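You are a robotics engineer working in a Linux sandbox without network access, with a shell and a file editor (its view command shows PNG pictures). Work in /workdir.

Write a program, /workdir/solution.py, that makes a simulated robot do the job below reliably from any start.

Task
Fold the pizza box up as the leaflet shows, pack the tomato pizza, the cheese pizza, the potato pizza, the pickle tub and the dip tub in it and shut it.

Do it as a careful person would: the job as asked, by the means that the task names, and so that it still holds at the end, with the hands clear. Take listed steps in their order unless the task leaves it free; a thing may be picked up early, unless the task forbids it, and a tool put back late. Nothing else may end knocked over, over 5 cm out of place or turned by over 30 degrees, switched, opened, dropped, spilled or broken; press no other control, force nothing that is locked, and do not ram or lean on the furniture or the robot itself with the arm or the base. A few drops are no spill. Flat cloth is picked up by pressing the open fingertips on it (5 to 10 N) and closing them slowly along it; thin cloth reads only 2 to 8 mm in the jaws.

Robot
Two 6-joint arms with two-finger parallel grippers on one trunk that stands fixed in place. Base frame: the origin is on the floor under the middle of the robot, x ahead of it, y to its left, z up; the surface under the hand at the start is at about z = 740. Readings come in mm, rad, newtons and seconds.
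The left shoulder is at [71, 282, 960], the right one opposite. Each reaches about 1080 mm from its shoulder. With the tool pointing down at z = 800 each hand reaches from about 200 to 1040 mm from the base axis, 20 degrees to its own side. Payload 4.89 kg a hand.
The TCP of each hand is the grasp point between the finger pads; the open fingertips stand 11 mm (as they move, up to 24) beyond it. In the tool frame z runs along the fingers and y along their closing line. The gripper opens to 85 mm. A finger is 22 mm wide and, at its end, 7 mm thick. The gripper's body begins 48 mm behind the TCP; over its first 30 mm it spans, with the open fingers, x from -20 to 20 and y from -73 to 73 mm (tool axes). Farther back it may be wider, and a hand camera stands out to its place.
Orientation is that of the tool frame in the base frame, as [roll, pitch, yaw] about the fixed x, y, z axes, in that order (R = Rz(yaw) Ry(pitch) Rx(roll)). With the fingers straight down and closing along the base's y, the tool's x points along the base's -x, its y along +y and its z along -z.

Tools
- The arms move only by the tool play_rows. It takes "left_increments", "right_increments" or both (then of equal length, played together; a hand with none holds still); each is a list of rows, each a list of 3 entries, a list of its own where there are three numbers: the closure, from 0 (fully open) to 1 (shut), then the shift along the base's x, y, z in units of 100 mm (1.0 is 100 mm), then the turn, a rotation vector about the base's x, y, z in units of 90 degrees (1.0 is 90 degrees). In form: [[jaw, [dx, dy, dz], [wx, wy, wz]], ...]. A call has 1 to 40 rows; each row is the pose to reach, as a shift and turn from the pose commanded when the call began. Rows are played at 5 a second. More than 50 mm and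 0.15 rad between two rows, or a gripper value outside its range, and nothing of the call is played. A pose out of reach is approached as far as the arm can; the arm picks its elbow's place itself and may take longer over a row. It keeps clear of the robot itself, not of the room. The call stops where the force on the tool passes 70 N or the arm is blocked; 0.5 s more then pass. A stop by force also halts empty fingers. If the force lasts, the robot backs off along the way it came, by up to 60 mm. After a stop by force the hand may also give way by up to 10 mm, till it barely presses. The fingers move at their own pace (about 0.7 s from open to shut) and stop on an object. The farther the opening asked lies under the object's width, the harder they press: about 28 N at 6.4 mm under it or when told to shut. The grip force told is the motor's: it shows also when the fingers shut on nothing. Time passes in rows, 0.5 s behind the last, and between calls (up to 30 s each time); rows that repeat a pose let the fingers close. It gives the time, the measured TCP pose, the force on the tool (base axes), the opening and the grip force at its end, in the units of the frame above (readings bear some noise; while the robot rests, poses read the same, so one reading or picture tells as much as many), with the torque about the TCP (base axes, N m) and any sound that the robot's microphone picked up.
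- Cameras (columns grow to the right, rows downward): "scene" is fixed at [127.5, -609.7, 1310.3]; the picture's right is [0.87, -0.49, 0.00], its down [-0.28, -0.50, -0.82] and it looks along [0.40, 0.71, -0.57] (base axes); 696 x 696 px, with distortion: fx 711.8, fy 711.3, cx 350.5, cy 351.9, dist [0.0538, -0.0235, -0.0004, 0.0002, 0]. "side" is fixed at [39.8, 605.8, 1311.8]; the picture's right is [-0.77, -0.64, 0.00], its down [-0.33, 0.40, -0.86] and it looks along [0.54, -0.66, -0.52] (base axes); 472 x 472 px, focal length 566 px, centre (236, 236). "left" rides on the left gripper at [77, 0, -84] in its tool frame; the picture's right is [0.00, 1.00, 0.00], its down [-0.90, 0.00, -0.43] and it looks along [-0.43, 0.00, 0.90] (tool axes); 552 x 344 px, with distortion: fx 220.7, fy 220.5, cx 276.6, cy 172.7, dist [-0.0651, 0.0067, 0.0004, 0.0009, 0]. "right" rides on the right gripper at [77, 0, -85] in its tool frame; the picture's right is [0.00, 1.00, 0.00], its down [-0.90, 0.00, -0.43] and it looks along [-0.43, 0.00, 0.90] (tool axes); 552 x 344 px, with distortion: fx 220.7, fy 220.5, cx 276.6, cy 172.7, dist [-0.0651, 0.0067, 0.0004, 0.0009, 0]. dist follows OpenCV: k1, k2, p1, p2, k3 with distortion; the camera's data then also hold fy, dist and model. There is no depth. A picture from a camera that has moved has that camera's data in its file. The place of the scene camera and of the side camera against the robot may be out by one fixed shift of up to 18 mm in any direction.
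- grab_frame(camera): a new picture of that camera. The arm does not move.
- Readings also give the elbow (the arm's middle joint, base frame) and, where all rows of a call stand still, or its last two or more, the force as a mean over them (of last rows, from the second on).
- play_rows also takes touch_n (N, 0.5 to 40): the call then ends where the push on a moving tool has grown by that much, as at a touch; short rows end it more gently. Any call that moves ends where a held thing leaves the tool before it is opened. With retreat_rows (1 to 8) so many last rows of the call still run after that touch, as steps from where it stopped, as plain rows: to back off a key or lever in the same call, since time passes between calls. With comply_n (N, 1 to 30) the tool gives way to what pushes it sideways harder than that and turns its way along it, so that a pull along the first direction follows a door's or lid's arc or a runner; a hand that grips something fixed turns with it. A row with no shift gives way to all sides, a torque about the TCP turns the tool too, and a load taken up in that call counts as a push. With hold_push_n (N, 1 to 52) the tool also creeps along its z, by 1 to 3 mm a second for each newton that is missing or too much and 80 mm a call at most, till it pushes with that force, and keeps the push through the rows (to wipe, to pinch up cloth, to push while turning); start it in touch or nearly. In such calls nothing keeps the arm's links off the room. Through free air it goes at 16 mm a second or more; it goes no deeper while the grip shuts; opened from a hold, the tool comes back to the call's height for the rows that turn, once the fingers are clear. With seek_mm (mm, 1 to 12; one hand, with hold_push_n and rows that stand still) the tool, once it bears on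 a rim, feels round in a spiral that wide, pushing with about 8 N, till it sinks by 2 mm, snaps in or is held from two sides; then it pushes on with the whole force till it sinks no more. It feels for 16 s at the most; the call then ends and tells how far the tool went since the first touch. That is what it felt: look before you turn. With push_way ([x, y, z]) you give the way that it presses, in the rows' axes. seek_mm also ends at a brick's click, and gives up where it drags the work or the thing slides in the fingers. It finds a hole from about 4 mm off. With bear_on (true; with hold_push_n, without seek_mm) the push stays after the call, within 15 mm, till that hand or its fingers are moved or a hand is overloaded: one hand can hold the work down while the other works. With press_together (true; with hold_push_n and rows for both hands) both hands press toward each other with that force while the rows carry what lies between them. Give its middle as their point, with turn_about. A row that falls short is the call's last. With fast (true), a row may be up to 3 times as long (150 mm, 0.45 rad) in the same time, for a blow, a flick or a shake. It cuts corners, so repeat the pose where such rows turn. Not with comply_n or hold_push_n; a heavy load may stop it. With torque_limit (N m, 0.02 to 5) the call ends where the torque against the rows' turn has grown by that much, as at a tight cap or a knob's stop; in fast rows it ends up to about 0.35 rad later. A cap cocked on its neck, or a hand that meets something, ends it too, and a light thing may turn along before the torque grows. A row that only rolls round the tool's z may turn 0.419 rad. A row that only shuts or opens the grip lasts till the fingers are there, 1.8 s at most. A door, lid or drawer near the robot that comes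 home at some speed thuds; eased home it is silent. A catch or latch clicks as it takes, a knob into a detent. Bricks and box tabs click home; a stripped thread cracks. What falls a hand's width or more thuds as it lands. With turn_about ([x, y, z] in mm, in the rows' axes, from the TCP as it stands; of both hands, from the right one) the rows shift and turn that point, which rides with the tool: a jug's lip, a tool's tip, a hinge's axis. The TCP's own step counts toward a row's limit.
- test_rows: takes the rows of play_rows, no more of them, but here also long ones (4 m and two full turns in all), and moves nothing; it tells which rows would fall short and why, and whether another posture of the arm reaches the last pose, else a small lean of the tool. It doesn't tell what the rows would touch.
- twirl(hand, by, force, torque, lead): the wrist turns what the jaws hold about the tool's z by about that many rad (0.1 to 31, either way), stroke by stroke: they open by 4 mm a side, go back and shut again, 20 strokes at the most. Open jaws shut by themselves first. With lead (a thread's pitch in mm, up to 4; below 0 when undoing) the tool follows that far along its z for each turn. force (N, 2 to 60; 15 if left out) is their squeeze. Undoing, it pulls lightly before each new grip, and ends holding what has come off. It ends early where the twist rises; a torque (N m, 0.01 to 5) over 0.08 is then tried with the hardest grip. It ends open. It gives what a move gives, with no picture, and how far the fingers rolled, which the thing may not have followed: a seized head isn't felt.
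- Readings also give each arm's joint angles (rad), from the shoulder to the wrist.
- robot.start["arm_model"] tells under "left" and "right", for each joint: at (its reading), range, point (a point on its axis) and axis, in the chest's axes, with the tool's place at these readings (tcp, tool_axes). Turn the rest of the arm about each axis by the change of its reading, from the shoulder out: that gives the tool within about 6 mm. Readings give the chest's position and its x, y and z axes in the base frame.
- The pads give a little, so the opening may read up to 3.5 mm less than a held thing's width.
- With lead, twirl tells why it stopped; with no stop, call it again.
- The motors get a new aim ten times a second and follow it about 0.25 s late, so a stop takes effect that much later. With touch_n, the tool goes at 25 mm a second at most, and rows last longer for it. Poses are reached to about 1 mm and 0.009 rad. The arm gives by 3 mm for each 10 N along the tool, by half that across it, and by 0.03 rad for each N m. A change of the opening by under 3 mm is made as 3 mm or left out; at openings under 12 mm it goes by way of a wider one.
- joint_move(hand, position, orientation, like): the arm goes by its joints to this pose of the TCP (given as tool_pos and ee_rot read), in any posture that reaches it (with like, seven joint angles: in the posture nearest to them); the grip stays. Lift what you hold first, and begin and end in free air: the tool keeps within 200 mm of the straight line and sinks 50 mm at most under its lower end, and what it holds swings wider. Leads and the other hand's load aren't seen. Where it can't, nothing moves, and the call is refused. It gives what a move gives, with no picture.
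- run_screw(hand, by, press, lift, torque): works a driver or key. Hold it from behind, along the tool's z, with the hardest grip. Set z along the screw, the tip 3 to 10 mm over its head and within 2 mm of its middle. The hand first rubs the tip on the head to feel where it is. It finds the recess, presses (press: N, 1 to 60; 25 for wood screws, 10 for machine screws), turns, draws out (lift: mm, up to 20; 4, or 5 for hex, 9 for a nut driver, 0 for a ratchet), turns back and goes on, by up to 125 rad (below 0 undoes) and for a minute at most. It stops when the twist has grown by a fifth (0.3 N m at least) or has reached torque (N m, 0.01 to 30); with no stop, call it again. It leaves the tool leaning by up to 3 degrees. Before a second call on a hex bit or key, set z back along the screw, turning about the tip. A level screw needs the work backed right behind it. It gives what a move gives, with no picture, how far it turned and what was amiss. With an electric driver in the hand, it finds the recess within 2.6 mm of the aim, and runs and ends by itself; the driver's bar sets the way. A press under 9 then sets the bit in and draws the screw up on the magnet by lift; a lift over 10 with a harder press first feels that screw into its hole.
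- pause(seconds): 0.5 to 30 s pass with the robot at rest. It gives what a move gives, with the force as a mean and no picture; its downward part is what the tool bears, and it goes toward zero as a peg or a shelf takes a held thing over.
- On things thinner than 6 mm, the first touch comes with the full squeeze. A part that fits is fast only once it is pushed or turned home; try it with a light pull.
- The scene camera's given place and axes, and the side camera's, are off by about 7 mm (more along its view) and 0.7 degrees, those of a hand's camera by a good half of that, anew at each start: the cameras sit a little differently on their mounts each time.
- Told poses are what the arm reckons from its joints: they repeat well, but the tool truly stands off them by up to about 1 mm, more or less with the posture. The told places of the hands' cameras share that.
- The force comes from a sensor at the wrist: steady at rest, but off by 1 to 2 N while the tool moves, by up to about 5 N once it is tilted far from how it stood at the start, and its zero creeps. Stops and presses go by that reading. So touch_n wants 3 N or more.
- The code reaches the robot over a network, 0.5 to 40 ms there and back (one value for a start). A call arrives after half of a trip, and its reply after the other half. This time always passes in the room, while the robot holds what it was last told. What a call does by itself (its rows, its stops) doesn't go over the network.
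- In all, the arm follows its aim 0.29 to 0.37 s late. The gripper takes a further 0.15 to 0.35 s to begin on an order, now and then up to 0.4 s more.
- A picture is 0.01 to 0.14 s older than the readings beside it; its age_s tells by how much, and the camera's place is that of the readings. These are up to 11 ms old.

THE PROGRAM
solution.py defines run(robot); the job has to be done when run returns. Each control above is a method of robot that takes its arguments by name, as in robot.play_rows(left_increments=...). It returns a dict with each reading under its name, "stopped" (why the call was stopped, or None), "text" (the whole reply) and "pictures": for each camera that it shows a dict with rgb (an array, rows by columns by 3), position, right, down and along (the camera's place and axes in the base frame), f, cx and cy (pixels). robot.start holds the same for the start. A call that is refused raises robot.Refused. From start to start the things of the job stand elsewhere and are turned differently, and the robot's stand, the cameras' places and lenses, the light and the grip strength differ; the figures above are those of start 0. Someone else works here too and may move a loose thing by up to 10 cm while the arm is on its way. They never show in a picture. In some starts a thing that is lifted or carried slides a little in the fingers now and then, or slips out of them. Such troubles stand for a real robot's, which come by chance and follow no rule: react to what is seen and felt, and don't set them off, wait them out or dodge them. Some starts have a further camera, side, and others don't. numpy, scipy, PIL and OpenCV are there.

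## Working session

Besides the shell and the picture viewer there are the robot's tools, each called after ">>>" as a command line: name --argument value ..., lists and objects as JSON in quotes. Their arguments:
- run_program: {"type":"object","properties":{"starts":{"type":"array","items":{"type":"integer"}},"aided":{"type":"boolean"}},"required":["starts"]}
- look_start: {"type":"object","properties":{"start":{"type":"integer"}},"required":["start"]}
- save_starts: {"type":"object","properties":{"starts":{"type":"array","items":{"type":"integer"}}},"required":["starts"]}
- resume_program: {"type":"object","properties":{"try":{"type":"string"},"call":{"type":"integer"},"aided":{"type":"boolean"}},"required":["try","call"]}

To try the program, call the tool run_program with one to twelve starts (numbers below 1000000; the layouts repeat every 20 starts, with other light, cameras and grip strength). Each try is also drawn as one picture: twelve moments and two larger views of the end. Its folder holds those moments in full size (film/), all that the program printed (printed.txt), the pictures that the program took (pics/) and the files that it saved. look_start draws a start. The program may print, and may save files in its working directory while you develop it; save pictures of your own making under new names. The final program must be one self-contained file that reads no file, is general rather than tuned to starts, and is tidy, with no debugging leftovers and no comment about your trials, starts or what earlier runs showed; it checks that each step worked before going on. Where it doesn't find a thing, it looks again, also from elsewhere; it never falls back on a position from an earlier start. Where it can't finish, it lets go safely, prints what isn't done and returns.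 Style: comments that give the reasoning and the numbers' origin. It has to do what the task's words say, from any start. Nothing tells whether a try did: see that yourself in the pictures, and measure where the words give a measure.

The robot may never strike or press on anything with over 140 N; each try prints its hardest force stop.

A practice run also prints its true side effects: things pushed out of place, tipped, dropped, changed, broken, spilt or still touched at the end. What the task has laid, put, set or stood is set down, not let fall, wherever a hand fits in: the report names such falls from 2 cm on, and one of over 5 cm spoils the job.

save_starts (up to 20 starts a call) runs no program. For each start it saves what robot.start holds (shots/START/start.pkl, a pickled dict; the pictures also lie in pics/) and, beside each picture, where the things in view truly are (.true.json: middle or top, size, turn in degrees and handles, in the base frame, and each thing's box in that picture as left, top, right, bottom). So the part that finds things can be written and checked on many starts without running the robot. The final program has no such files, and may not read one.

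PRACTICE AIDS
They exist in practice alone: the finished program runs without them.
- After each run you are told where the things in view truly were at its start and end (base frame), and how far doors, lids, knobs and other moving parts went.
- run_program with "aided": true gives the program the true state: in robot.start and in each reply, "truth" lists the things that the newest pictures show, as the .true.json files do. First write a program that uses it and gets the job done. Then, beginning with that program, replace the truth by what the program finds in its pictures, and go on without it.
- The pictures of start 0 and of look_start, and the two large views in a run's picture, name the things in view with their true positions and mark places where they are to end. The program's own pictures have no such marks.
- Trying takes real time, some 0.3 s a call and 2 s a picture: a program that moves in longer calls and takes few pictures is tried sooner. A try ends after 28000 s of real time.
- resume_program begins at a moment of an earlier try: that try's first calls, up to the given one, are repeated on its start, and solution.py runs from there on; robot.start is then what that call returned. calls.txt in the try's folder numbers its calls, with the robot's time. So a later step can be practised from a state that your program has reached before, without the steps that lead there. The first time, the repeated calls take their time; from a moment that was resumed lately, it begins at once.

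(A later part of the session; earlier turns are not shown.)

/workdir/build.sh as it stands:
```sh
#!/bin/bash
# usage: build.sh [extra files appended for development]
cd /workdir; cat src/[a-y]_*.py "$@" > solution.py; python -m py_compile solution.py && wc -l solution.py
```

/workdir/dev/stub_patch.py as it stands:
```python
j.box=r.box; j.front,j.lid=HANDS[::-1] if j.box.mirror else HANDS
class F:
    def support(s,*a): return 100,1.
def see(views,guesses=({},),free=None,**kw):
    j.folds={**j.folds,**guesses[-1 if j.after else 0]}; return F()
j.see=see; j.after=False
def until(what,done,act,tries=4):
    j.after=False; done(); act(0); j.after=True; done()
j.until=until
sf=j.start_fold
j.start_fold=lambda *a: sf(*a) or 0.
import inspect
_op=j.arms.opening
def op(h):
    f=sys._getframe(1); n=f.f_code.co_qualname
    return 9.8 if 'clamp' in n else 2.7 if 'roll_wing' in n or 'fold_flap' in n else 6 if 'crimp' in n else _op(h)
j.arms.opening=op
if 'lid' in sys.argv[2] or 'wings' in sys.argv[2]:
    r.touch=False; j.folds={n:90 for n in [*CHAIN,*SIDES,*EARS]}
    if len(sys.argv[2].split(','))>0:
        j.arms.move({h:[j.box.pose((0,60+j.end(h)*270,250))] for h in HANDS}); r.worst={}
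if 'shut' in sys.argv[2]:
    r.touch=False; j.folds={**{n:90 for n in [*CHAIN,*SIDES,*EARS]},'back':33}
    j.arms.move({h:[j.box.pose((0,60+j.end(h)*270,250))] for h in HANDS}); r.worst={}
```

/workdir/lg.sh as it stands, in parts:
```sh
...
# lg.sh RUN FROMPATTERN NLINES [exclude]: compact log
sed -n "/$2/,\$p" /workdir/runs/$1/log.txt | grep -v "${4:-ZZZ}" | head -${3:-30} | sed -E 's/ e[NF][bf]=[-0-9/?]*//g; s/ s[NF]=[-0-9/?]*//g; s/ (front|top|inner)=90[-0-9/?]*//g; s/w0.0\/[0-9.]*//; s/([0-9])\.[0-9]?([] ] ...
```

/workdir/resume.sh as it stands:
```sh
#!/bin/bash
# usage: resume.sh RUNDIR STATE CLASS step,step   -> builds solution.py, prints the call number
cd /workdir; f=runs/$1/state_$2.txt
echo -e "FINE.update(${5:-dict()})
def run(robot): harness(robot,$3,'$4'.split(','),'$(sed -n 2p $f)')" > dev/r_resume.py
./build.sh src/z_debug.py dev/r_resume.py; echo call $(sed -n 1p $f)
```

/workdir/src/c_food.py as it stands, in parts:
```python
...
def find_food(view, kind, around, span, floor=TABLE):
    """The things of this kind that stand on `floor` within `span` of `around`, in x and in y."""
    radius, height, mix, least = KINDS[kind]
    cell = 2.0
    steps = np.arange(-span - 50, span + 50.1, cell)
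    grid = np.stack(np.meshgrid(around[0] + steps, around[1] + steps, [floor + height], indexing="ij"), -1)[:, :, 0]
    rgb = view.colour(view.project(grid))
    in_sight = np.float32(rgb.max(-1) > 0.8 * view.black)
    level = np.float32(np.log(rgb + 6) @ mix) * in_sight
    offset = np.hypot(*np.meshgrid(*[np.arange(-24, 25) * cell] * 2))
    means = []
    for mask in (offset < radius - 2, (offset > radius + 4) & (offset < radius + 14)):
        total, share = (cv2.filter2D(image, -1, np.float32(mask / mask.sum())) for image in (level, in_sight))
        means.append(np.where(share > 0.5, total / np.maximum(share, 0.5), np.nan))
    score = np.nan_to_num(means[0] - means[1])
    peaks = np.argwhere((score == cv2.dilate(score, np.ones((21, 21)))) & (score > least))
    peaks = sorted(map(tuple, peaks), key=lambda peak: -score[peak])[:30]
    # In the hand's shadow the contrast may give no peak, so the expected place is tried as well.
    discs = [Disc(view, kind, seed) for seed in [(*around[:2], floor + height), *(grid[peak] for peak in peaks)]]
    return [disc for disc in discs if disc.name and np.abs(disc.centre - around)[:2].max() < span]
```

```bash
cd /workdir && cat src/f_tray.py
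```

```text
# ------------------------------------------------------------------ leaflet steps 2 to 5: the tray

FINGER = 11.0  # half a finger's width; this narrow side is stiff, the finger's back gives way
FINGER_BACK = 13.0  # half the thickness of the shut fingers, 6 mm from their tips
WALL = SIDE_EDGE - SIDE_HINGE
INNER_WALL = INNER_HINGE - FRONT_EDGE
SIDES = [("side", s) for s in (NEAR, FAR)]
EARS = [("ear", s, t) for s in (NEAR, FAR) for t in (-1, 1)]
CHAIN = ("front", "top", "inner")
INNER_BEND = 35  # what raising the front wall's free edge off the table does to the inner crease


def rest_angle(bent):
    """A crease yields from 10 degrees on, and keeps a good half of the rest."""
    return 0.56 * (bent - 10)


def chain_edge(front, knee):
    """The inner wall's free edge.

    Of the two creases at the knee, the inner one first gives as far as it has been bent before;
    then the top one, which bears the greater moment, yields till the strip lies on the ears.
    """
    top = np.interp(knee, [0, 10 + INNER_BEND, 88 + INNER_BEND], [0, 10, 88])
    edge = np.array([0, FRONT_HINGE, CARD / 2])
    for length, slope in ((FRONT_HINGE - TOP_HINGE, front), (TOP_HINGE - INNER_HINGE, front + top),
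                          (INNER_WALL, front + knee)):
        edge = edge + length * np.array([0, -cosd(slope), sind(slope)])
    return edge


class Tray(Hands):
    def ramp(self, edge, out, slope, lean, depth, camera=X, half=FINGER):
        """The pose of shut fingers that push a panel from below or behind.

        The panel points `out` and rises by `slope`; the fingers lean outward by `lean`.  While
        the panel is flatter than the fingers its edge rests on them, `depth` above their tips;
        after that their tips bear on the panel, `depth` below its edge.
        """
        up, inward = out * sind(lean) + Z * cosd(lean), Z * sind(lean) - out * cosd(lean)
        panel, underside = out * cosd(slope) + Z * sind(slope), out * sind(slope) - Z * cosd(slope)
        tips = edge + underside * CARD / 2 - depth * (up if slope + lean < 90 else panel)
        return self.box.pose(tips - half * inward, -up, camera)

    def look_tray(self, hand, guesses=({},), free=None):
        t = self.end(hand)
        bent = {name: 8 for name in SIDES + EARS if self.folds.get(name) and self.folds[name] < 75}
        bent.update({name: 6 for name in SIDES if self.folds.get(name)})
        return self.look(hand, [(-10, 20 + t * 170, 230), (20, 20 + t * 230, 280)], guesses,
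                         {**bent, **(free or {})})

    def start_fold(self, hand, hinge, out, length, push, angle, camera=X):
        """Raise a panel that lies flat on the table; no finger fits under it.

        The finger's side presses on the cut edge and carries it up by friction along its arc.
        The crease needs 6 N at the edge and card grips with 0.48, hence about 20 N of push; the
        wall would buckle at 26 N.  Returns how far out the edge was felt, against the model.
        """
        arms = self.arms

        def pose(r, z):
            return self.box.pose(hinge + out * (r + FINGER) + Z * z, camera=camera)

        def where():
            tip = self.tip(hand) - hinge
            return tip @ out - FINGER, tip[2]

        self.brace(10 * out)
        # Come down over the card, so that the finger cannot land on food that lies close by.
        arms.go(hand, self.raised(hand, 100), pose(length - 14, 100), pose(length - 14, 30))
        arms.go(hand, pose(length - 14, 8), pose(length + 6, 7), pose(length + 6, 4), step=15)
        arms.go(hand, pose(length + 6, -5), step=1.5, touch_n=4)
        table = where()[1]
        arms.go(hand, pose(length + 6, table + 0.8), pose(length + 4, table + 0.8))
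        zero = self.force(hand)
        if arms.go(hand, pose(length - 8, table + 0.8), step=1.2, touch_n=4) != "touch":
            raise Trouble("the card's edge was not felt")
        edge = where()[0]
        # The arm gives 0.4 mm a newton, and rises a little when it pulls toward the robot.
        r, z = edge - 0.4 * push, table - 0.3 - 0.08 * push * (self.box.axes @ out)[0]
        arms.go(hand, pose(edge + 1, table), pose(r, z), SAME)
        for _ in range(2):
            load, gap = self.force(hand) - zero, where()[1] - table
            # All 3 mm of the edge must be covered, yet the table's friction must not eat the push.
            dz = -gap - 0.4 if gap > 0.25 and load[2] < 1.5 else 0.0
            if load[2] > 3 and table > -3:
                dz = (load[2] - 2) / 3
            dr = 0.3 * (load @ out - push) if abs(load @ out - push) > 0.14 * push else 0.0
            if not dz and not dr:
                break
            r, z = r + np.clip(dr, -2, 2), z + dz
            arms.go(hand, pose(r, z), SAME)
        radius = r - edge + length
        arms.go(hand, *[pose(edge - length + radius * cosd(a), table + radius * sind(a))
                        for a in np.linspace(0, angle, angle // 10 + 1)[1:]])
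        caught = (self.force(hand) - zero) @ out > 3
        arms.go(hand, pose(length + 6, 0.8 * angle), step=15)
        self.brace(2 * out)
        return edge - length if caught else None

    def fold_side(self, hand, s):
        """Bend a side wall to about 150 degrees and hold it there: it then rests upright."""
        name, t, out = ("side", s), self.end(hand), s * X
        ears = [("ear", s, end) for end in (-1, 1)]

        def done():
            self.hold(other(hand))
            # Pressed onto the flat end walls by the overbend, the ears are left splayed outward.
            guesses = [{name: a, **{ear: splay for ear in ears}}
                       for a, splay in ((0, 0), (25, 0), (55, 0), (78, -10), (91, -35))]
            self.look_tray(hand, guesses, {name: 10, **{ear: 15 for ear in ears}})
            return self.folds[name] > 86

        def arc(a, shift=0.0):
            # Work in line with the holder while the finger is low, then pass beside its gripper.
            y = t * np.interp(a, [34, 58], [-12, 52])
            edge = np.array([s * (SIDE_HINGE + shift + WALL * cosd(a)), y, CARD / 2 + WALL * sind(a)])
            return self.ramp(edge, out, a, np.interp(a, [25, 75], [25, 0]), 10)

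        def act(attempt):
            start, felt = self.folds[name], 0.0
            if start < 17:
                start = rest_angle(58)
                felt = self.start_fold(hand, np.array([s * SIDE_HINGE, -t * 12, 0]), out, WALL,
                                       20 + min(attempt, 2), 58)
                if felt is None:
                    return
            else:
                self.arms.go(hand, (arc(start, 10)[0] + 70 * Z, arc(start)[1], 0.0))
            # The arm gives under the load, so 164 degrees are asked to get 148.
            angles = np.linspace(start, 164, int((164 - start) / 8) + 2)
            self.arms.go(hand, (arc(start, felt + 10)[0] + 25 * Z, arc(start)[1]), arc(start, felt + 10),
                         *[arc(a, felt) for a in angles], step=20)
            self.arms.pause(7)
            self.arms.go(hand, *[arc(a, felt) for a in range(146, 75, -14)],
                         self.box.pose((s * 125, t * 70, 90)), step=30)

        self.until("fold a side wall", done, act, tries=5)

    def fold_ear(self, hand, s):
        """Sweep an ear round to 170 degrees, low down, where the side wall is stiffest."""
        t = self.end(hand)
        name, swept = ("ear", s, t), False

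        def done():
            # An ear that is in stands before card, and so shows no outline against the table.
            self.hold(other(hand), y=self.hold_place(other(hand)), tilt=27, push=self.hold_force(hand))
            fit = self.look_tray(hand, [{name: a} for a in (45, -45, -20, 15)], {name: 10})
            if swept and (fit.support(name)[0] < 8 or self.folds[name] > 30):
                self.folds[name] = 88
            return self.folds[name] == 88

        def behind(a, z=13):
            ear, outer = np.array([-s * sind(a), t * cosd(a), 0]), np.array([s * cosd(a), t * sind(a), 0])
            clear = CARD / 2 + FINGER * abs(outer[0]) + FINGER_BACK * abs(outer[1])
            return self.box.pose(np.array([s * SIDE_HINGE, t * EAR_HINGE, z]) + 38 * ear + clear * outer)

        def act(_):
            nonlocal swept
            start = min(self.folds[name], 30) - 22
            self.arms.go(hand, behind(start, 85))
            self.arms.go(hand, behind(start, 20), *[behind(a) for a in np.linspace(start + 12, 170, 15)],
                         *[SAME] * 5, behind(140), behind(110), behind(110, 40), behind(110, 90), step=25)
            swept = True

        self.until("fold an ear", done, act, tries=3)

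    def hold_place(self, hand):
        """The lid hand holds far enough back to leave room for rolling the front wall over."""
        return 30 if hand == self.lid else 15

    def hold_force(self, worker):
        return 50 if worker == self.front else 45

    def chain_pose(self, front, knee, radius, give=0.0, off=0.0):
        """Shut fingers on the back of the inner wall, `radius` from the knee.

        give is added for what the arm yields, off holds them that far outside.
        """
        slope = front + knee
        lean = np.interp(slope, [30, 70], [12, 0])
        edge = chain_edge(front, knee) + give * np.array([0, sind(slope), cosd(slope)]) - off * Y
        depth = INNER_WALL - radius
        if slope > 180:  # the wall points downward, and the fingertips' outer edge bears on it
            return self.ramp(edge, -Y, slope, 0, depth + 2 * FINGER, -Y, -FINGER)
        depth = min(depth, edge[2] - 2.5 - 2 * FINGER * sind(lean))  # 1 mm over the table
        return self.ramp(edge, -Y, slope, lean, depth, -Y)

    def roll_front(self, front, knee):
        """From the angles at which they rest, bring the front wall to 90 and the knee to 128 degrees.

        Of the two creases at the knee, the one that has been bent more is the softer and takes
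        all further bending.  That has to be the top one, or the tabs end too high.
        """
        hand, arms, pose = self.front, self.arms, self.chain_pose

        def rise(front, top, radius):
            # The fingers creep toward the edge; sliding the other way, they would bend the knee.
            entry = pose(front, knee, radius, off=14)
            arms.go(hand, (entry[0] + 25 * Z, entry[1], 0.0), entry, *[
                pose(front + u * (top - front), knee + np.interp(u, [0, 0.3, 1], [0, 19, 14]), radius + 4 * u)
                for u in np.linspace(0, 1, 11)], step=20)

        if front < 22:
            # The edge is still too low for the fingers to reach far in behind it.
            rise(front, 66, 36)
            front = rest_angle(66)
            arms.go(hand, pose(45, knee + 10, 40), pose(front, knee, 40, off=14), step=20)
        if knee < 60:
            # Close to the knee (10 N, under which the arm gives 4 mm) the top crease bears far more.
            rise(front, 88, 14)
            arms.go(hand, *[pose(90, k, 18, np.interp(k - knee, [16, 34], [1, 4]))
                            for k in np.linspace(knee + 16, 90, 10)], SAME, SAME, pose(90, 90, 18))
            knee = 76
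        else:
            rise(front, 88, 38)
        arms.go(hand, *[pose(90, k, np.interp(k, [110, 128], [43, 47]))
                        for k in np.linspace(knee + 14, 128, 7)], step=8)

    def tuck_front(self, standing):
        """Push the inner wall in low down, then drag it down so that its tabs find the slots.

        Over the last 20 degrees the tabs scrape on the base.  Pushed in one go they bind; in
        steps of 2 mm they slide under 20 N.  At 28 N the whole box would slide.
        """
        def corner(y, z, lean=10):
            return self.box.pose(np.array([0, y + FINGER * cosd(lean), z - FINGER * sind(lean)]),
                                 np.array([0, -sind(lean), -cosd(lean)]), -Y)

        hand, arms = self.front, self.arms
        if standing:
            arms.go(hand, corner(-60, 85, 3), corner(-60, 30, 3))
        self.brace(14 * Y)
        arms.go(hand, corner(-61, 29, 3), corner(-60, 20, 7), corner(-62, 14), corner(-66, 12.5), step=8)
        y, waited = -66, 0
        while y > -102 and waited < 2:
            push = self.force(hand)[1]
            waited = waited + 1 if push > 22.5 else 0
            y -= 0 if waited else 2 if push > 5 else 4
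            arms.go(hand, corner(y, 12.5))
        arms.go(hand, corner(y, 6.5), SAME, SAME, step=3)
        arms.go(hand, corner(y + 7, 8), corner(y + 16, 12), corner(-66, 22),
                self.box.pose((0, -62, 75), camera=-Y), step=20)
        self.brace(np.zeros(3))

    def fold_front(self):
        """Raise the front wall, roll the inner wall over the ears and press its tabs home."""
        hand, arms = self.front, self.arms
        shapes, heard = [(0, 0, 0), (0, 8, 16), (28, 8, 16), (45, 25, 20), (43, 50, 50)], arms.clicks

        def done():
            self.hold(self.lid, y=self.hold_place(self.lid), tilt=27, push=self.hold_force(hand))
            self.look_tray(hand, [dict(zip(CHAIN, shape)) for shape in shapes], {"front": 8, "top": 5})
            return self.folds["front"] > 80 and arms.clicks >= heard + 2

        def act(attempt):
            nonlocal heard
            front, knee = self.folds["front"], self.folds["top"] + self.folds["inner"]
            arms.go(hand, self.box.pose((0, -175, 160), camera=-Y))
            if 2 * front + knee < 14:
                felt = self.start_fold(hand, TOP_HINGE * Y, -Y, TOP_HINGE - FRONT_EDGE,
                                       14 + 2 * min(attempt, 2), 54, -Y)
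                if felt is None:
                    return
                self.box = self.box.at(self.box.place - np.clip(felt, -3, 3) * self.box.axes[:, 1])
                front, knee = 0, 22
            if front < 80:
                heard = arms.clicks
                self.roll_front(front, knee)
                shapes[:] = [(43, 50, 50), (90, 90, 90)]  # sprung open again, or standing
            self.tuck_front(front >= 80)
            self.seat_tabs()

        self.until("lock the front wall", done, act, tries=6)
        self.folds.update(dict.fromkeys([*CHAIN, *SIDES], 90))

    def seat_tabs(self):
        """25 N on the wall's top clicks both tabs into their slots."""
        hand, arms = self.front, self.arms
        arms.go(hand, *[self.box.pose((0, -80, z), camera=-Y) for z in (75, 58)])
        arms.go(hand, *[SAME] * 8, hold_push_n=25, push_way=[0, 0, -1])
        arms.go(hand, (arms.aim[hand][0] + 35 * Z,))
        arms.sync(hand)

    def fold_sides(self):
        # The far wall is near the edge of the arms' reach, so the nearer arm folds the walls.
        spot = self.box.world((-SIDE_EDGE, 0, 0))
        self.worker = "left" if spot[1] > 0 else "right"
        if self.holder != other(self.worker):
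            self.withdraw(self.worker)
        for s in (FAR, NEAR):
            self.fold_side(self.worker, s)

    def fold_ears(self):
        for hand in (self.worker, other(self.worker)):
            for s in (NEAR, FAR):
                self.fold_ear(hand, s)
```

```bash
cd /workdir && cat src/g_lid.py; sed -i 's/np.abs(disc.centre - around)\[:2\].max() < span/np.abs(disc.centre[:2] - around[:2]).max() < span/' src/c_food.py; tail -2 src/c_food.py; ls runs | tail -5; cat dev/stub.py
```

```text
# ------------------------------------------------------------------ leaflet steps 6 and 7: the lid

BACK_PIVOT = np.array([0, BACK_HINGE, CARD / 2])
LID_LENGTH = FLAP_HINGE - BACK_HINGE  # back wall and lid, which stay in line till the box is shut
WINGS = [("wing", s) for s in (NEAR, FAR)]
DOUBLE_WALL = -88.2  # the middle of the locked front wall, which is 10 mm thick


def slope_axes(slope):
    """For a panel that rises by `slope` toward box y: the way along it, and its inner normal."""
    return np.array([0, cosd(slope), sind(slope)]), np.array([0, -sind(slope), cosd(slope)])


class Lid(Tray):
    def lid_slope(self):
        """The slope of the line from the back wall's crease to the flap's."""
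        R, t = panel_frames(self.folds)["lid"]
        end = R @ (FLAP_HINGE * Y + Z * CARD / 2) + t - BACK_PIVOT
        return np.degrees(np.arctan2(end[2], end[1]))

    def look_lid(self, hand, guesses=({},), free=None):
        """From above the lid's end, both wings stand out against the table."""
        bent = {name: 8 for name in [*WINGS, "flap"] if self.folds.get(name)}
        free = {"back": 10, "lid": 3, **bent, **(free or {})}
        if hand == self.front:
            return self.look(hand, [(-10, -40, 250), (20, -90, 300)], guesses, free)
        loose = (4, 1, 0.3) if self.clamped else (20, 20, 8)
        return self.look(hand, [(0, 205, 270), (0, 150, 320)], guesses, free, camera=Y, loose=loose)

    def check_jaws(self, hand, thickness, what):
        """The opening may read up to 3.5 mm short, so one card can only be told from too much."""
        if not -4 < self.arms.opening(hand) - thickness < 5:
            raise Trouble(f"the jaws do not hold {what}")

    def clamp(self, height=20):
        """Grip the front wall.  The jaws also pull the box straight, to where it is thought to be."""
        if self.clamped:
            return
        hand, arms = self.front, self.arms
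        if self.holder != self.lid:
            self.release()
            self.look_lid(hand)

        def pose(z, opening):
            return self.box.pose((0, DOUBLE_WALL, z), asked=opening)

        opening = 45.0 if height < 25 else 30.0  # with the food in, there is less room
        arms.go(hand, self.raised(hand, 100), pose(100, opening), pose(62, opening))
        if arms.go(hand, pose(height, opening), step=5, touch_n=10):
            raise Trouble("a finger met something at the front wall")
        arms.go(hand, pose(height, 0.0), SAME, SAME)
        self.check_jaws(hand, 10, "the front wall")
        self.release()
        self.clamped, self.clamp_height = True, height

    def held_at(self, box, tilt=0.0):
        """The pose of the clamping hand that puts the box there, tilted up about its front edge."""
        R, foot = turn(X, tilt), np.array([0, FRONT_HINGE - CARD / 2, 0])
        return box.pose(foot + R @ ([0, DOUBLE_WALL, self.clamp_height] - foot) + Z * tilt / 8, R @ -Z)

    def swivel(self, box, tilt=0.0):
        """Slide and turn the clamped box to that place."""
        change = box.place - self.box.place
        if np.abs(change).max() > 3:
            self.arms.go(self.front, *[self.held_at(box.at(self.box.place + u * change), tilt)
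                                       for u in np.linspace(0.1, 1, 10)])
            self.box = box

    def roomy_place(self, least):
        """Where to have the box for working on the lid.

        The lid hand leans far out over the lid's end.  Its wrist, about over (50, 430), must stay
        `least` mm ahead of the robot or the arm folds up.  If need be the box is turned by up to
        25 degrees, then pushed away by up to 25 mm: so it stays within the blank's outline.
        """
        for effort in range(51):
            box = self.home.at(self.home.place + [max(effort - 25, 0), 0, -side_of(self.lid) * min(effort, 25)])
            if box.world((50, 430, 0))[0] > least:
                break
        return box

    def raise_lid(self):
        """Tilt the box so that a finger gets under the flap, and bend the back wall up.

        The lid's weight then lets it sink back to about 35 degrees.
        """
        hand, arms, tried = self.lid, self.arms, False
        self.home = self.box

        def done():
            self.clamp()
            if tried:
                self.look_lid(hand, [{"back": a} for a in (0, 18, 35)])
            return self.lid_slope() > 24

        def under(slope, off=0.0):
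            lean = np.interp(slope, [19, 60], [35, 15])
            edge = BACK_PIVOT + (FLAP_EDGE - BACK_HINGE) * slope_axes(slope)[0] + off * Y
            return self.ramp(edge, Y, slope, lean, 30, half=FINGER_BACK + 1)

        def act(attempt):
            nonlocal tried
            tried, start = True, max(self.lid_slope() - 2, 17)
            tilt = 12 if self.lid_slope() < 19 else 0
            self.withdraw(hand, 240)
            arms.go(self.front, *[self.held_at(self.box, tilt * u) for u in (0.25, 0.5, 0.75, 1)])
            self.swivel(self.roomy_place(410), tilt)
            entry = under(start + 2, 45)
            arms.go(hand, (entry[0] + 110 * Z, entry[1]), entry)
            arms.go(hand, under(start), step=15)
            arms.move({self.front: [self.held_at(self.box)], hand: [under(start + 3)]}, swing=3)
            arms.go(hand, *[under(a) for a in np.linspace(start + 11, 100 + 5 * attempt, 10)], *[SAME] * 10)
            arms.go(hand, *[under(a) for a in range(92, 35, -8)], under(34, 40))

        self.until("raise the lid", done, act)

    def roll_wing(self, s):
        """Grip the wing by its outer end, along its crease, and roll it in by 114 degrees."""
        hand, arms, low, high = self.lid, self.arms, self.lid_slope(), 58

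        def pose(angle, opening, out=0.0, slope=high):
            along, normal = slope_axes(slope)
            tip = (BACK_PIVOT + s * (WING_HINGE + 30 * cosd(angle)) * X + 30 * sind(angle) * normal
                   + (188 + out) * along)
            along, normal = slope_axes(high)
            return self.box.pose(tip, -along, cosd(angle) * X + s * sind(angle) * normal, asked=opening)

        start, rest = max(self.folds.get(("wing", s), 0), 0), rest_angle(114) + 4
        arms.go(hand, pose(start, 80.0, 100, low + 6))
        arms.go(hand, pose(start, 80.0, 75, low), pose(start, 80.0, 0, low), step=35)
        arms.go(hand, pose(start, 70.0, 0, (low + high) / 2), pose(start, 50.0), pose(start, 0.0), SAME, SAME)
        self.check_jaws(hand, CARD, "the wing")
        arms.go(hand, *[pose(a, 0.0) for a in np.linspace(start, 114, 16)[1:]], *[SAME] * 10,
                *[pose(a, 0.0) for a in np.linspace(114, rest, 8)[1:]])
        arms.go(hand, pose(rest, 25.0), SAME, pose(rest, 25.0, 0, low + 5), pose(rest, 25.0, 70, low + 5))

    def crimp_wing(self, s, seconds):
        """Squeeze the wing flat onto the lid, one finger behind the lid and one outside the wing."""
        hand, arms, low, high, inset = self.lid, self.arms, self.lid_slope() - 2, 55, 22

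        def pose(line, opening, x=-inset, slope=high, tool=high, depth=192, asked=None):
            """The jaws' closing line stands at `line` to the lid; the rear pad bears `x` from the crease."""
            along, normal = slope_axes(slope)
            ahead, up = slope_axes(tool)
            closing, across = s * cosd(line) * X + sind(line) * up, s * sind(line) * X - cosd(line) * up
            tip = (BACK_PIVOT + s * (WING_HINGE + x) * X + depth * along - CARD / 2 * normal
                   + closing * opening / 2 + FINGER * across)
            return self.box.pose(tip, -ahead, s * across, opening, asked)

        def span(angle):
            """From the rear pad to the spot on the wing, 33 mm from its crease, that the other pad pushes."""
            return np.array([inset + 33 * cosd(angle) + CARD / 2 * sind(angle),
                             33 * sind(angle) + CARD / 2 * (1 - cosd(angle))])

        def squeeze(angle):
            # The push bends the lid sideways by up to 3 mm; the fingers lag by about 5 degrees.
            x, z = span(angle)
            return pose(np.degrees(np.arctan2(z, x)), np.hypot(x, z),
                        -inset - np.interp(angle, [68, 95, 110, 140], [0, 3, 3, 2]),
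                        asked=np.hypot(*span(angle + 5)))

        arms.go(hand, pose(35, 66, 0, low + 8, 45, 285))
        arms.go(hand, pose(35, 66, 0, low - 3, 45, 250), pose(35, 66, -5, low - 3, 45), step=35)
        arms.go(hand, pose(35, 64, -inset, low, 45), pose(36, 60, -inset, (low + high) / 2, 50),
                pose(38, 54), step=20)
        for angles in ((62, 70, 78, 86, 93), (100, 108, 116), (124, 132, 140)):
            arms.go(hand, *map(squeeze, angles))
        arms.go(hand, pose(90, 18, -inset - 8), pose(90, 6, -inset - 8, asked=0.0), SAME, SAME)
        self.check_jaws(hand, 2 * CARD, "wing and lid")
        arms.pause(seconds)
        arms.go(hand, pose(90, 40, -25), pose(75, 55), pose(55, 60), pose(45, 66),
                pose(45, 70, -15, low, 45), pose(45, 70, -5, low, 45, 290), step=25)

    def fold_wings(self):
        """The wings must rest a little past upright, so that they slip in between the side walls."""
        def measure(name, angles):
            self.look_lid(self.lid, [{name: a} for a in angles], {name: 12})
            return self.folds[name]

        def rolled(name):
            self.clamp()
            return measure(name, (0, 30, 60)) > 45

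        def crimped(name):
            # The squeeze twists the box harder than the jaws on the front wall can hold it.
            self.hold(self.front, y=-10, tilt=10)
            return measure(name, (60, 80, 97)) > 87

        for name in WINGS:
            self.until("crease a wing", lambda: rolled(name), lambda _: self.roll_wing(name[1]))
        for name in WINGS:
            self.until("fold a wing in", lambda: crimped(name),
                       lambda attempt: self.crimp_wing(name[1], 0.5 + 3 * attempt))

    def fold_flap(self):
        """Grip the flap by its edge and roll it in by 112 degrees; it then rests at 55."""
        hand, arms = self.lid, self.arms

        def done():
            self.clamp()
            self.look_lid(hand, [{"flap": a} for a in (0, 28, 55)], {"flap": 12})
            return self.folds["flap"] > 42

        def pose(slope, angle, opening, out=0.0, lead=0.0):
            tip = BACK_PIVOT + LID_LENGTH * slope_axes(slope)[0] + (19 + out) * slope_axes(slope + angle)[0]
            return self.box.pose(tip, -slope_axes(slope + angle + lead)[0], asked=opening)

        def act(_):
            low, start, rest = self.lid_slope(), max(self.folds["flap"], 0), rest_angle(112)
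            arms.go(hand, pose(low + 10, start, 80.0, 75, 15))
            arms.go(hand, pose(low, start, 80.0, 55, 15), pose(low, start, 80.0, 0, 15), step=35)
            arms.go(hand, pose(low, start, 0.0, 0, 15), SAME, SAME)
            self.check_jaws(hand, CARD, "the flap")
            arms.go(hand, *[pose(low + u * (29 - low), start + u * (112 - start), 0.0)
                            for u in np.linspace(0.2, 1, 12)], *[SAME] * 10,
                    *[pose(29 + u * (low - 29), 112 + u * (rest - 112), 0.0) for u in np.linspace(0, 1, 7)[1:]])
            arms.go(hand, pose(low, rest, 40.0), SAME, SAME, pose(low, rest, 40.0, 60))

        self.until("fold the flap", done, act)
        self.withdraw(hand, 280)
        self.swivel(self.home)  # back where the lid was clear of the food
    discs = [Disc(view, kind, seed) for seed in [(*around[:2], floor + height), *(grid[peak] for peak in peaks)]]
    return [disc for disc in discs if disc.name and np.abs(disc.centre[:2] - around[:2]).max() < span]
055_start65
056_start4
057_start4
058_start6
059_start6
"""dry run: python dev/stub.py CLASS step,step starts..."""
import sys,json,glob,pickle
exec(''.join(open(f).read() for f in sorted(glob.glob('/workdir/src/[a-y]_*.py'))))
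np.set_printoptions(precision=2,suppress=True,linewidth=200)
def truth(s):
    T={}
    for k in (s,s+20,s+40,s+60):
        for f in glob.glob(f'/workdir/shots/{k}/pics/*.true.json'):
            for t in json.load(open(f))['things']: T.setdefault(t['name'],t)
    return T
class Arm:
    def __init__(s,m):
        k=[0,1,3,4,5,6]; s.q0=np.array(m['at'])[k]; s.q=s.q0.copy(); s.rng=np.array(m['range'])[k]; s.P=np.array(m['point'])[k]+[0,0,960]; s.A=unit(np.array(m['axis'])[k]); s.tcp=np.array(m['tcp'])+[0,0,960]; s.R=np.array(m['tool_axes']).T
    def fk(s,q):
        R=np.eye(3); t=np.zeros(3); P=[];A=[]
        Qs=Rotation.from_rotvec(s.A*(q-s.q0)[:,None]).as_matrix()
        for p,a,Q in zip(s.P,s.A,Qs):
            P.append(R@p+t); A.append(R@a); t=R@(p-Q@p)+t; R=R@Q
        return R@s.tcp+t,R@s.R,np.array(P),np.array(A)
    def ik(s,p,R):
        q=s.q.copy()
        for i in range(25):
            c,C,P,A=s.fk(q); e=np.r_[p-c,300*Rotation.from_matrix(R@C.T).as_rotvec()]
            if np.linalg.norm(e)<.5: break
            J=np.c_[np.cross(A,c-P),300*A].T; d=np.linalg.solve(J.T@J+20*np.eye(6),J.T@e); q=np.clip(q+d*min(1,.3/np.abs(d).max()),*s.rng.T)
        s.q=q; s.J=P; s.c=c; s.C=C; return np.linalg.norm(e)
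def segdist(a,b,c,d):
    u=np.linspace(0,1,7)[:,None]; return np.linalg.norm((a+u*(b-a))[:,None]-(c+u*(d-c))[None],axis=2).min()
class Stub:
    class Refused(Exception): pass
    def __init__(s,n):
        s.start=pickle.load(open(f'/workdir/shots/{n}/start.pkl','rb')); s.r=dict(s.start); s.arm={h:Arm(s.start['arm_model'][h]) for h in HANDS}; s.T=truth(n); s.t=0; s.bad={}; s.step=''; s.worst={}
        b=s.T['pizza box']; s.box=Box(*b['centre'][:2],b['yaw'])
        for h in HANDS: s.arm[h].ik(s.arm[h].tcp,s.arm[h].R)
    def note(s,k,v):
        f=sys._getframe(2)
        while f and f.f_code.co_name in ('go','move','play_rows','bear'): f=f.f_back
        s.worst[k]=min(s.worst.get(k,(1e9,)),(round(float(v),2),f.f_code.co_qualname.replace('.<locals>','').split('.',1)[-1]+':%d'%f.f_lineno))
    def play_rows(s,**kw):
        r=s.r=dict(s.r,stopped=None,text=''); base={h:(np.array(r[h+'_tool_pos']),Rotation.from_euler('xyz',r[h+'_ee_rot'])) for h in HANDS}
        n=max(len(kw.get(h+'_increments',[])) for h in HANDS); assert 1<=n<=40; s.t+=.2*n+.6; last={h:(np.zeros(3),Rotation.identity()) for h in HANDS}
        for i in range(n):
            for h in HANDS:
                if h+'_increments' not in kw: continue
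                j,d,w=kw[h+'_increments'][i]; d=100*np.array(d); W=Rotation.from_rotvec(np.array(w)*np.pi/2)
                assert np.linalg.norm(d-last[h][0])<=50 and (W*last[h][1].inv()).magnitude()<=.15 and 0<=j<=1; last[h]=d,W
                p=base[h][0]+d; R=W*base[h][1]; a=s.arm[h]; e=a.ik(p,R.as_matrix())
                s.note('err',-e); s.note('limit',np.min(np.minimum(a.q-a.rng[:,0],a.rng[:,1]-a.q))); s.note('wristx',min(a.J[4][0],a.J[5][0])); s.note('wrist5',abs(np.sin(a.q[4]))); s.note('axis',np.hypot(*(a.J[4]-a.J[0])[:2])); s.note('wristz',min(a.J[3][2],a.J[4][2])-740)
                r[h+'_tool_pos']=list(p); r[h+'_ee_rot']=list(R.as_euler('xyz')); r[h+'_width']=max(85*(1-j),s.gap if j>.99 else 0)
                if 'hold_push_n' in kw: r[h+'_ft_force']=[0,0,kw['hold_push_n']]
                else: r[h+'_ft_force']=[0,0,0]
            a,b=s.arm.values(); S=lambda a:[(a.J[3],a.J[4]),(a.J[4],a.J[5]),(a.J[5],a.c-110*a.C[:,2])]
            s.note('arms',min(segdist(*u,*v) for u in S(a) for v in S(b)))
        if 'touch_n' in kw and s.touch: r['stopped']='as much'
        return r
    gap=0; touch=True
    def pause(s,seconds): s.t+=seconds; return s.r
    def grab_frame(s,camera): return {'pictures':{camera:s.start['pictures'][camera]}}
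if __name__=='__main__':
    for n in map(int,sys.argv[3:]):
        r=Stub(n); j=globals()[sys.argv[1]](r)
        exec(open('/workdir/dev/stub_patch.py').read())
        for st in sys.argv[2].split(','): getattr(j,st)()
        print(n,'t=%.0f'%r.t,' '.join('%s %s@%s'%(k,*v) for k,v in r.worst.items() if v[0]<{'err':-1,'limit':.25,'wristx':230,'wrist5':.35,'axis':230,'arms':150,'wristz':150}[k]))
```

```bash
cd /workdir && ./resume.sh 058_start6 end Closing pack,shut && cat dev/stub_patch.py && cat runs/059_start6/log.txt | tail -20
```

```text
1646 solution.py
call 272
j.box=r.box; j.front,j.lid=HANDS[::-1] if j.box.mirror else HANDS
class F:
    def support(s,*a): return 100,1.
def see(views,guesses=({},),free=None,**kw):
    j.folds={**j.folds,**guesses[-1 if j.after else 0]}; return F()
j.see=see; j.after=False
def until(what,done,act,tries=4):
    j.after=False; done(); act(0); j.after=True; done()
j.until=until
sf=j.start_fold
j.start_fold=lambda *a: sf(*a) or 0.
import inspect
_op=j.arms.opening
def op(h):
    f=sys._getframe(1); n=f.f_code.co_qualname
    return 9.8 if 'clamp' in n else 2.7 if 'roll_wing' in n or 'fold_flap' in n else 6 if 'crimp' in n else _op(h)
j.arms.opening=op
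if 'lid' in sys.argv[2] or 'wings' in sys.argv[2]:
    r.touch=False; j.folds={n:90 for n in [*CHAIN,*SIDES,*EARS]}
    if len(sys.argv[2].split(','))>0:
        j.arms.move({h:[j.box.pose((0,60+j.end(h)*270,250))] for h in HANDS}); r.worst={}
if 'shut' in sys.argv[2]:
    r.touch=False; j.folds={**{n:90 for n in [*CHAIN,*SIDES,*EARS]},'back':33}
    j.arms.move({h:[j.box.pose((0,60+j.end(h)*270,250))] for h in HANDS}); r.worst={}
272 431 STEP pack
273 433   release l [  0.8 -87.9  75.1] F[ 0.1 -0.3 -0.3] w32.4/0.1  
274 436   search_food l [-190.5 -145.1  279.5] F[0.  1.3 0.2] w84.6/0.0 r [-125.8  209.1  279.3] F[0.7 0.4 0.9] w85.0/0.1  
275 436 FOUND {}
```

>>> resume_program --try "058_start6" --call 272 --aided true

```text
start 6: the program ran to its end; ended at 577 s after 98 calls; force stops 0; side effects: none; picture: runs/060_start6/film.png
truly, at the start (base frame, mm): pizza box middle [509.0, 21.0, 741.0], turned -170.0 degrees; tomato pizza middle [765.0, 108.0, 750.0], turned 124.0 degrees; pizza box inside top [510.0, 20.0, 743.0], turned -170.0 degrees; cheese pizza middle [728.0, -128.0, 750.0], turned 83.0 degrees; potato pizza middle [749.0, -263.0, 750.0], turned 123.0 degrees; pickle tub middle [718.0, -27.0, 750.0], turned 129.0 degrees; dip tub middle [611.0, -397.0, 750.0], turned 17.0 degrees; pizza box lid flap middle [566.0, -308.0, 741.0], turned to 0.0 degrees (shut 90.0, open 0.0); pizza box front wall middle [490.0, 136.0, 741.0], turned to -0.0 degrees (shut 90.0, open 0.0); pizza box left front ear middle [599.0, 156.0, 741.0], turned to -0.0 degrees (shut 90.0, open 0.0); small croquette middle [520.0, -515.0, 759.0], turned -90.0 degrees; pizza box wall top middle [485.0, 164.0, 741.0], turned to -0.0 degrees (shut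 90.0, open 0.0); pizza box inner wall middle [480.0, 191.0, 741.0], turned to 0.0 degrees (shut 90.0, open 0.0); pizza box left side middle [619.0, 40.0, 741.0], turned to 0.0 degrees (shut 90.0, open 0.0); pizza box lid middle [548.0, -203.0, 741.0], turned to 0.0 degrees (shut 90.0, open 0.0); chicken bite middle [442.0, -510.0, 758.0], turned -90.0 degrees
truly, at the end (base frame, mm): pizza box middle [509.0, 23.0, 741.0], turned -170.0 degrees; tomato pizza middle [517.0, -27.0, 753.0], turned 45.0 degrees; pizza box inside top [509.0, 21.0, 743.0], turned -170.0 degrees; cheese pizza middle [551.0, 29.0, 753.0], turned 110.0 degrees; potato pizza middle [467.0, 14.0, 753.0], turned 134.0 degrees; pickle tub middle [535.0, 79.0, 753.0], turned 50.0 degrees; dip tub middle [468.0, 67.0, 753.0], turned -62.0 degrees; pizza box wall top middle [493.0, 110.0, 791.0], turned to 86.9 degrees (shut 90.0, open 0.0); pizza box inner wall middle [494.0, 106.0, 767.0], turned to 92.2 degrees (shut 90.0, open 0.0); pizza box front wall middle [492.0, 113.0, 766.0], turned to 89.4 degrees (shut 90.0, open 0.0); pizza box right side middle [424.0, 7.0, 766.0], turned to 89.8 degrees (shut 90.0, open 0.0); pizza box left side middle [594.0, 38.0, 766.0], turned to 89.8 degrees (shut 90.0, open 0.0); pizza box right back ear middle [467.0, -77.0, 766.0], turned to 85.6 degrees (shut 90.0, open 0.0); pizza box left back ear middle [583.0, -55.0, 766.0], turned to 86.0 degrees (shut 90.0, open 0.0); pizza box back wall middle [529.0, -88.0, 755.0], turned to 31.8 degrees (shut 90.0, open 0.0); pizza box right lid wing middle [466.0, -187.0, 832.0], turned to 95.5 degrees (shut 90.0, open 0.0)
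truly, parts that move: pizza box lid flap turns from 90 (shut) to 0 (open) degrees: 0 at the start, 0 to 57.2 on the way, 57.2 at the end; pizza box front wall turns from 90 (shut) to 0 (open) degrees: -0 at the start, -0 to 89.6 on the way, 89.4 at the end; pizza box left front ear turns from 90 (shut) to 0 (open) degrees: -0 at the start, -0 to 89.6 on the way, 89.6 at the end; pizza box wall top turns from 90 (shut) to 0 (open) degrees: -0 at the start, -0 to 87.7 on the way, 86.9 at the end; pizza box inner wall turns from 90 (shut) to 0 (open) degrees: 0 at the start, 0 to 92.8 on the way, 92.2 at the end; pizza box left side turns from 90 (shut) to 0 (open) degrees: 0 at the start, 0 to 89.8 on the way, 89.8 at the end; pizza box lid turns from 90 (shut) to 0 (open) degrees: 0 at the start, 0 to 1.1 on the way, 1.1 at the end; pizza box right front ear turns from 90 (shut) to 0 (open) degrees: 89.6 at the start, 89.6 to 89.6 on the way, 89.6 at the end
FAILED in shut a move stopped: out of reach
```

```bash
cd /workdir && cat runs/060_start6/log.txt | sed -E 's/ e[NF][bf]=[-0-9/?]*//g; s/ s[NF]=[-0-9/?]*//g; s/ (front|top|inner)=90[-0-9/?]*//g; s/  */ /g' | cut -c1-200
```

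```text
272 431 STEP pack
273 433 release l [ 0.8 -87.9 75.1] F[ 0.1 -0.3 -0.3] w32.4/0.1 
274 436 search_food l [-190.4 -145.3 279.2] F[0.1 1.1 0.2] w84.6/0.0 r [-125.4 208.9 279.6] F[0.9 0.3 0.5] w85.0/0.1 
277 441 search_food l [-160.6 21.6 278.8] F[-0.4 0.4 0.3] w84.6/0.0 r [-92.8 386.3 279.3] F[ 0.1 -0.4 0.3] w85.0/0.1 
279 441 FOUND {'tom': array([762.1, 106.9]), 'pic': array([717.3, -26.3]), 'che': array([ 726.7, -126.4]), 'pot': array([ 749.8, -262.2]), 'dip': array([ 612.5, -397. ])}
280 444 park r [ 88.9 433.6 279.4] F[-0.3 -0.8 0.3] w85.0/0.1 
281 446 pick l [-264. -36. 229.8] F[-0.7 0.8 1. ] w72.2/0.0 
282 448 pick l [-264. -36.5 110.8] F[-0.2 0.6 1.2] w72.2/0.0 
283 448 SPOT tomato pizza tomato pizza [763.6 108.5] true [765. 108. 750.] box [-267.4 -37.4 10. ] {'tilt': 0}
284 449 pick l [-265.6 -37.8 45. ] F[-0.4 -0.2 0.8] w72.2/0.0 
285 449 SPOT tomato pizza tomato pizza [730.8 116.1] true [728. 117. 750.] box [-232.7 -53. 10. ] {'tilt': 0}
286 451 pick l [-235.3 -51.1 230. ] F[-0.9 1.1 0.5] w72.2/0.0 
287 452 pick l [-235. -51. 110.3] F[-0.6 0.3 0.1] w72.2/0.0 
288 452 SPOT tomato pizza tomato pizza [689.2 125.1] true [690. 125. 750.] box [-196.7 -67.7 10. ] {'tilt': 0}
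289 454 pick l [-195.5 -67.8 230. ] F[-1.1 0.6 0.2] w72.2/0.1 
290 455 pick l [-196. -67.6 110.1] F[-0.9 0.4 0.9] w72.2/0.0 
291 455 SPOT tomato pizza tomato pizza [689.3 125.1] true [690. 125. 750.] box [-196.7 -67.7 10. ] {'tilt': 0}
292 456 pick l [-195.6 -67.8 45.1] F[-0.6 0.9 0.4] w72.2/0.0 
293 456 SPOT tomato pizza tomato pizza [689.3 125.4] true [690. 125. 750.] box [-196.7 -67.7 10. ] {'tilt': 0}
294 457 pick l [-195.6 -67.9 36.4] F[-0.5 0.3 0.3] w72.2/0.1 
295 459 pick l [-196. -67.8 13.4] F[-0.6 0.8 0. ] w72.2/0.0 
296 461 pick l [-195.9 -67.9 8.4] F[-0.4 0.4 1.5] w52.6/4.1 lost stopped in row 1 (left hand): the held thing left the tool; the commanded pose is now the measured one
297 462 carry l [-195.8 -67.7 19.5] F[-0.8 0.7 -0.2] w51.1/1.7 
298 467 carry l [ 0.3 47.8 77.3] F[-0.5 1.3 0.3] w51.1/2.0 
299 467 SEE [508.3 21.2 190.5] err [-0.7 -1.8 0.5] n=59 0.98 back=30/32 lid=3/1 flap=57/? wN=92/? wF=89/? HELD [-0.8 -0.2 -1.7]
300 468 set_down l [ 0.5 48. 70.9] F[-0.5 1.4 0.2] w51.1/1.8 
301 471 set_down l [ 0.2 48.2 11. ] F[-0.3 0.8 2.3] w51.1/2.1 
302 472 set_down l [ 0.2 48.3 13.7] F[-0.7 1. 1. ] w64.7/0.0 
303 474 set_down l [ 0.2 48.3 111.3] F[-0.9 0.5 0.6] w64.7/0.1 
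304 474 SPOT tomato pizza tomato pizza [516.5 -26. ] true [517. -27. 753.] box [ 0.3 49. 13. ] {'tilt': 0}
305 478 park l [ -64.7 -393.4 278.6] F[-0.4 1.3 0.6] w83.1/0.2 
306 481 pick r [-187.8 184.6 230.3] F[-0.6 0. 0.3] w72.5/0.2 
307 483 pick r [-187.8 184.3 110.7] F[ 0.1 -0. 0.8] w72.5/0.0 
308 483 SPOT cheese pizza cheese pizza [ 728.6 -126.9] true [ 728. -128. 750.] box [-188.7 186.9 10. ] {'tilt': 0}
309 484 pick r [-189.3 185.3 45.6] F[-0. 0.3 0.6] w72.5/0.1 
310 484 SPOT cheese pizza cheese pizza [ 728.5 -126.9] true [ 728. -128. 750.] box [-188.7 186.9 10. ] {'tilt': 0}
311 485 pick r [-189.5 185.8 36.5] F[-0.5 -0.6 0.6] w72.5/0.0 
312 487 pick r [-189.5 185.6 12.9] F[-0.5 0.1 0.8] w72.5/0.1 
313 489 pick r [-189.7 185.7 8.5] F[-1. 0.1 1.5] w51.5/2.4 
314 490 carry r [-189.3 185.6 20. ] F[-0.2 -0.5 -0.9] w51.5/1.6 
315 493 carry r [-42.5 2.7 77. ] F[-0.5 0.3 -0.1] w51.5/2.0 
316 493 SEE [508.9 24. 190.6] err [-0.1 1. 0.6] n=42 0.69 back=30/32 lid=3/? flap=57/? wN=92/? wF=89/? HELD [ 0.7 -0.3 -2. ]
317 495 set_down r [-43. 2.2 70.7] F[-0.2 0. -0.1] w51.5/1.9 
318 498 set_down r [-42.5 2.5 11.2] F[ 0.6 -0.5 1.2] w51.5/1.9 
319 499 set_down r [-42.5 2.5 13.9] F[ 0.4 -0.7 0.8] w65.1/0.1 
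320 500 set_down r [-42.6 2.3 111.3] F[-1. 0.2 -0.6] w65.1/0.1 
321 500 SPOT cheese pizza cheese pizza [552.4 29.6] true [551. 29. 753.] box [-42.3 2.8 13. ] {'tilt': 0}
322 504 pick r [-183.7 325.5 230.1] F[ 0.2 -0. 0.2] w71.4/0.1 
323 505 pick r [-184.3 325.4 110.7] F[ 0.2 -0.6 -0.4] w71.4/0.2 
324 505 SPOT potato pizza potato pizza [ 749.7 -262.8] true [ 749. -263. 750.] box [-183.2 326.3 10. ] {'tilt': 0}
325 506 pick r [-184.1 325.9 45.1] F[-0.9 -0. 0.4] w71.4/0.1 
326 506 SPOT potato pizza potato pizza [ 749.7 -262.9] true [ 749. -263. 750.] box [-183.2 326.3 10. ] {'tilt': 0}
327 507 pick r [-183.9 326.1 35.8] F[-0.2 0.1 0.2] w71.4/0.0 
328 509 pick r [-184.1 325.9 13. ] F[0.1 0.1 1.4] w71.4/0.1 
329 511 pick r [-184.1 325.9 8.2] F[-0.2 -1.3 1.2] w52.6/4.6 lost stopped in row 1 (right hand): the held thing left the tool; the commanded pose is now the measured one
330 512 carry r [-183.9 325.8 19.6] F[ 0.3 -0.3 -0.4] w51.5/1.7 
331 517 carry r [42.9 2.6 76.8] F[ 0. -0.3 -0.8] w51.5/1.9 
332 517 SEE [509.7 24.7 190.6] err [0.7 1.7 0.6] n=95 0.99 back=30/32 lid=3/? flap=57/? wN=92/96 wF=89/? HELD [ 1.3 -0.3 -1.2]
333 518 set_down r [43.2 2.6 70.9] F[ 0.2 -0.2 0.2] w51.5/1.9 
334 521 set_down r [43.2 2.9 11.4] F[ 0.2 -0.1 0.7] w51.5/1.8 
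335 523 set_down r [42.9 2.8 13.3] F[ 0.3 -0.5 0.4] w65.1/0.1 
336 524 set_down r [ 43.4 3.1 111.4] F[ 0.2 -0. -0.4] w65.1/0.1 
337 524 SPOT potato pizza potato pizza [467.8 14.5] true [467. 14. 753.] box [43.9 2.7 13. ] {'tilt': 0}
338 527 pick r [-195. 88.5 230.1] F[ 0.6 -0. 0.2] w59.3/0.2 
339 528 pick r [-195. 88.4 110.5] F[-0.2 0.9 0.7] w59.3/0.0 
340 528 SPOT pickle tub pickle tub [718.1 -26.3] true [718. -27. 750.] box [-195.2 89.3 10. ] {'tilt': 0}
341 529 pick r [-195.5 88.8 45.1] F[-0.4 -0.1 0.7] w59.3/0.0 
342 529 SPOT pickle tub pickle tub [718.1 -26.1] true [718. -27. 750.] box [-195.2 89.3 10. ] {'tilt': 0}
343 530 pick r [-195.6 88.9 35.7] F[ 0.6 -0.2 0.7] w59.3/0.0 
344 532 pick r [-195.5 88.9 15.3] F[-0.4 -0. 0.4] w59.3/0.2 
345 533 pick r [-195.5 88.9 12.3] F[-0.2 -0.2 1. ] w43.7/17.6 
346 534 carry r [-195.8 88.8 24.2] F[ 0.4 -0.3 -0.6] w43.7/18.4 
347 539 carry r [-34.5 -50.8 77.7] F[-0.1 -0.2 -0.5] w43.7/17.9 
348 539 SEE [511.2 22.5 190.6] err [ 2.2 -0.5 0.6] n=76 0.93 back=30/32 lid=3/? flap=57/? wN=92/? wF=89/94 HELD [-0. -0.2 1.7]
349 540 set_down r [-34. -51.3 71.9] F[-0.3 0.3 0.9] w43.7/18.3 
350 543 set_down r [-34.2 -50.7 15.4] F[-0. 0.4 1.6] w43.7/17.7 
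351 545 set_down r [-34.2 -50.7 17. ] F[-0.6 0.3 0.7] w51.5/0.1 
352 546 set_down r [-34.1 -50.6 111.4] F[0.7 0.3 0.1] w51.5/0.1 
353 546 SPOT pickle tub pickle tub [536.8 79.1] true [535. 79. 753.] box [-33.8 -51.2 13. ] {'tilt': 0}
354 550 pick r [-22.4 431.4 230.1] F[-0.9 -0.1 0.6] w57.7/0.1 
355 551 pick r [-22.6 430.6 109.9] F[0. 0.1 0.2] w57.7/0.1 
356 551 SPOT dip tub dip tub [ 611.8 -396.9] true [ 611. -397. 750.] box [-21.1 430.7 10. ] {'tilt': 0}
357 552 pick r [-21.6 430.2 45.2] F[-0.5 0.6 0.3] w57.7/0.1 
358 552 SPOT dip tub dip tub [ 611.6 -396.5] true [ 611. -397. 750.] box [-21.1 430.7 10. ] {'tilt': 0}
359 554 pick r [-21.8 430.4 34.9] F[0. 0.6 0.5] w57.7/0.1 
360 555 pick r [-22.3 430.4 14.7] F[-0.6 -0.2 0.7] w57.7/0.0 
361 557 pick r [-22.3 430.5 12.1] F[-0.4 -0.3 1.1] w43.7/17.6 
362 558 carry r [-22. 430.3 23.7] F[ 0.2 -0.1 -0.5] w43.7/18.0 
363 566 carry r [ 33.4 -50.7 77.4] F[ 0. 0. -0.1] w43.7/18.4 
364 566 SEE [510.6 23. 190.6] err [1.6 0. 0.6] n=76 0.97 back=30/32 lid=3/? flap=57/? wN=92/96 wF=89/? HELD [0.8 0.2 1.4]
365 568 set_down r [ 32.9 -50.9 72.5] F[ 0.8 -0.7 0.1] w43.7/17.7 
366 570 set_down r [ 33.1 -50.7 15.3] F[-0.8 -0.9 0.7] w43.7/18.0 
367 572 set_down r [ 33.1 -50.6 16.9] F[-0.7 -0.5 -0.3] w51.5/0.1 
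368 573 set_down r [ 33.2 -50.8 111.8] F[-0.1 0.4 -0.2] w51.5/0.1 
369 573 SPOT dip tub dip tub [469.7 67.4] true [468. 67. 753.] box [ 33.8 -51. 13. ] {'tilt': 0}
369 573 STEP shut
370 577 look l [ -23.2 -126.9 256.2] F[-0.4 0.8 0.4] w83.1/0.1 ! left hand out of reach, approached as far as the arm can: row 8 (row 8: the arm would meet the other arm; short by 43.0 mm and 0.017 ra
370 577 FAILED a move stopped: out of reach
```

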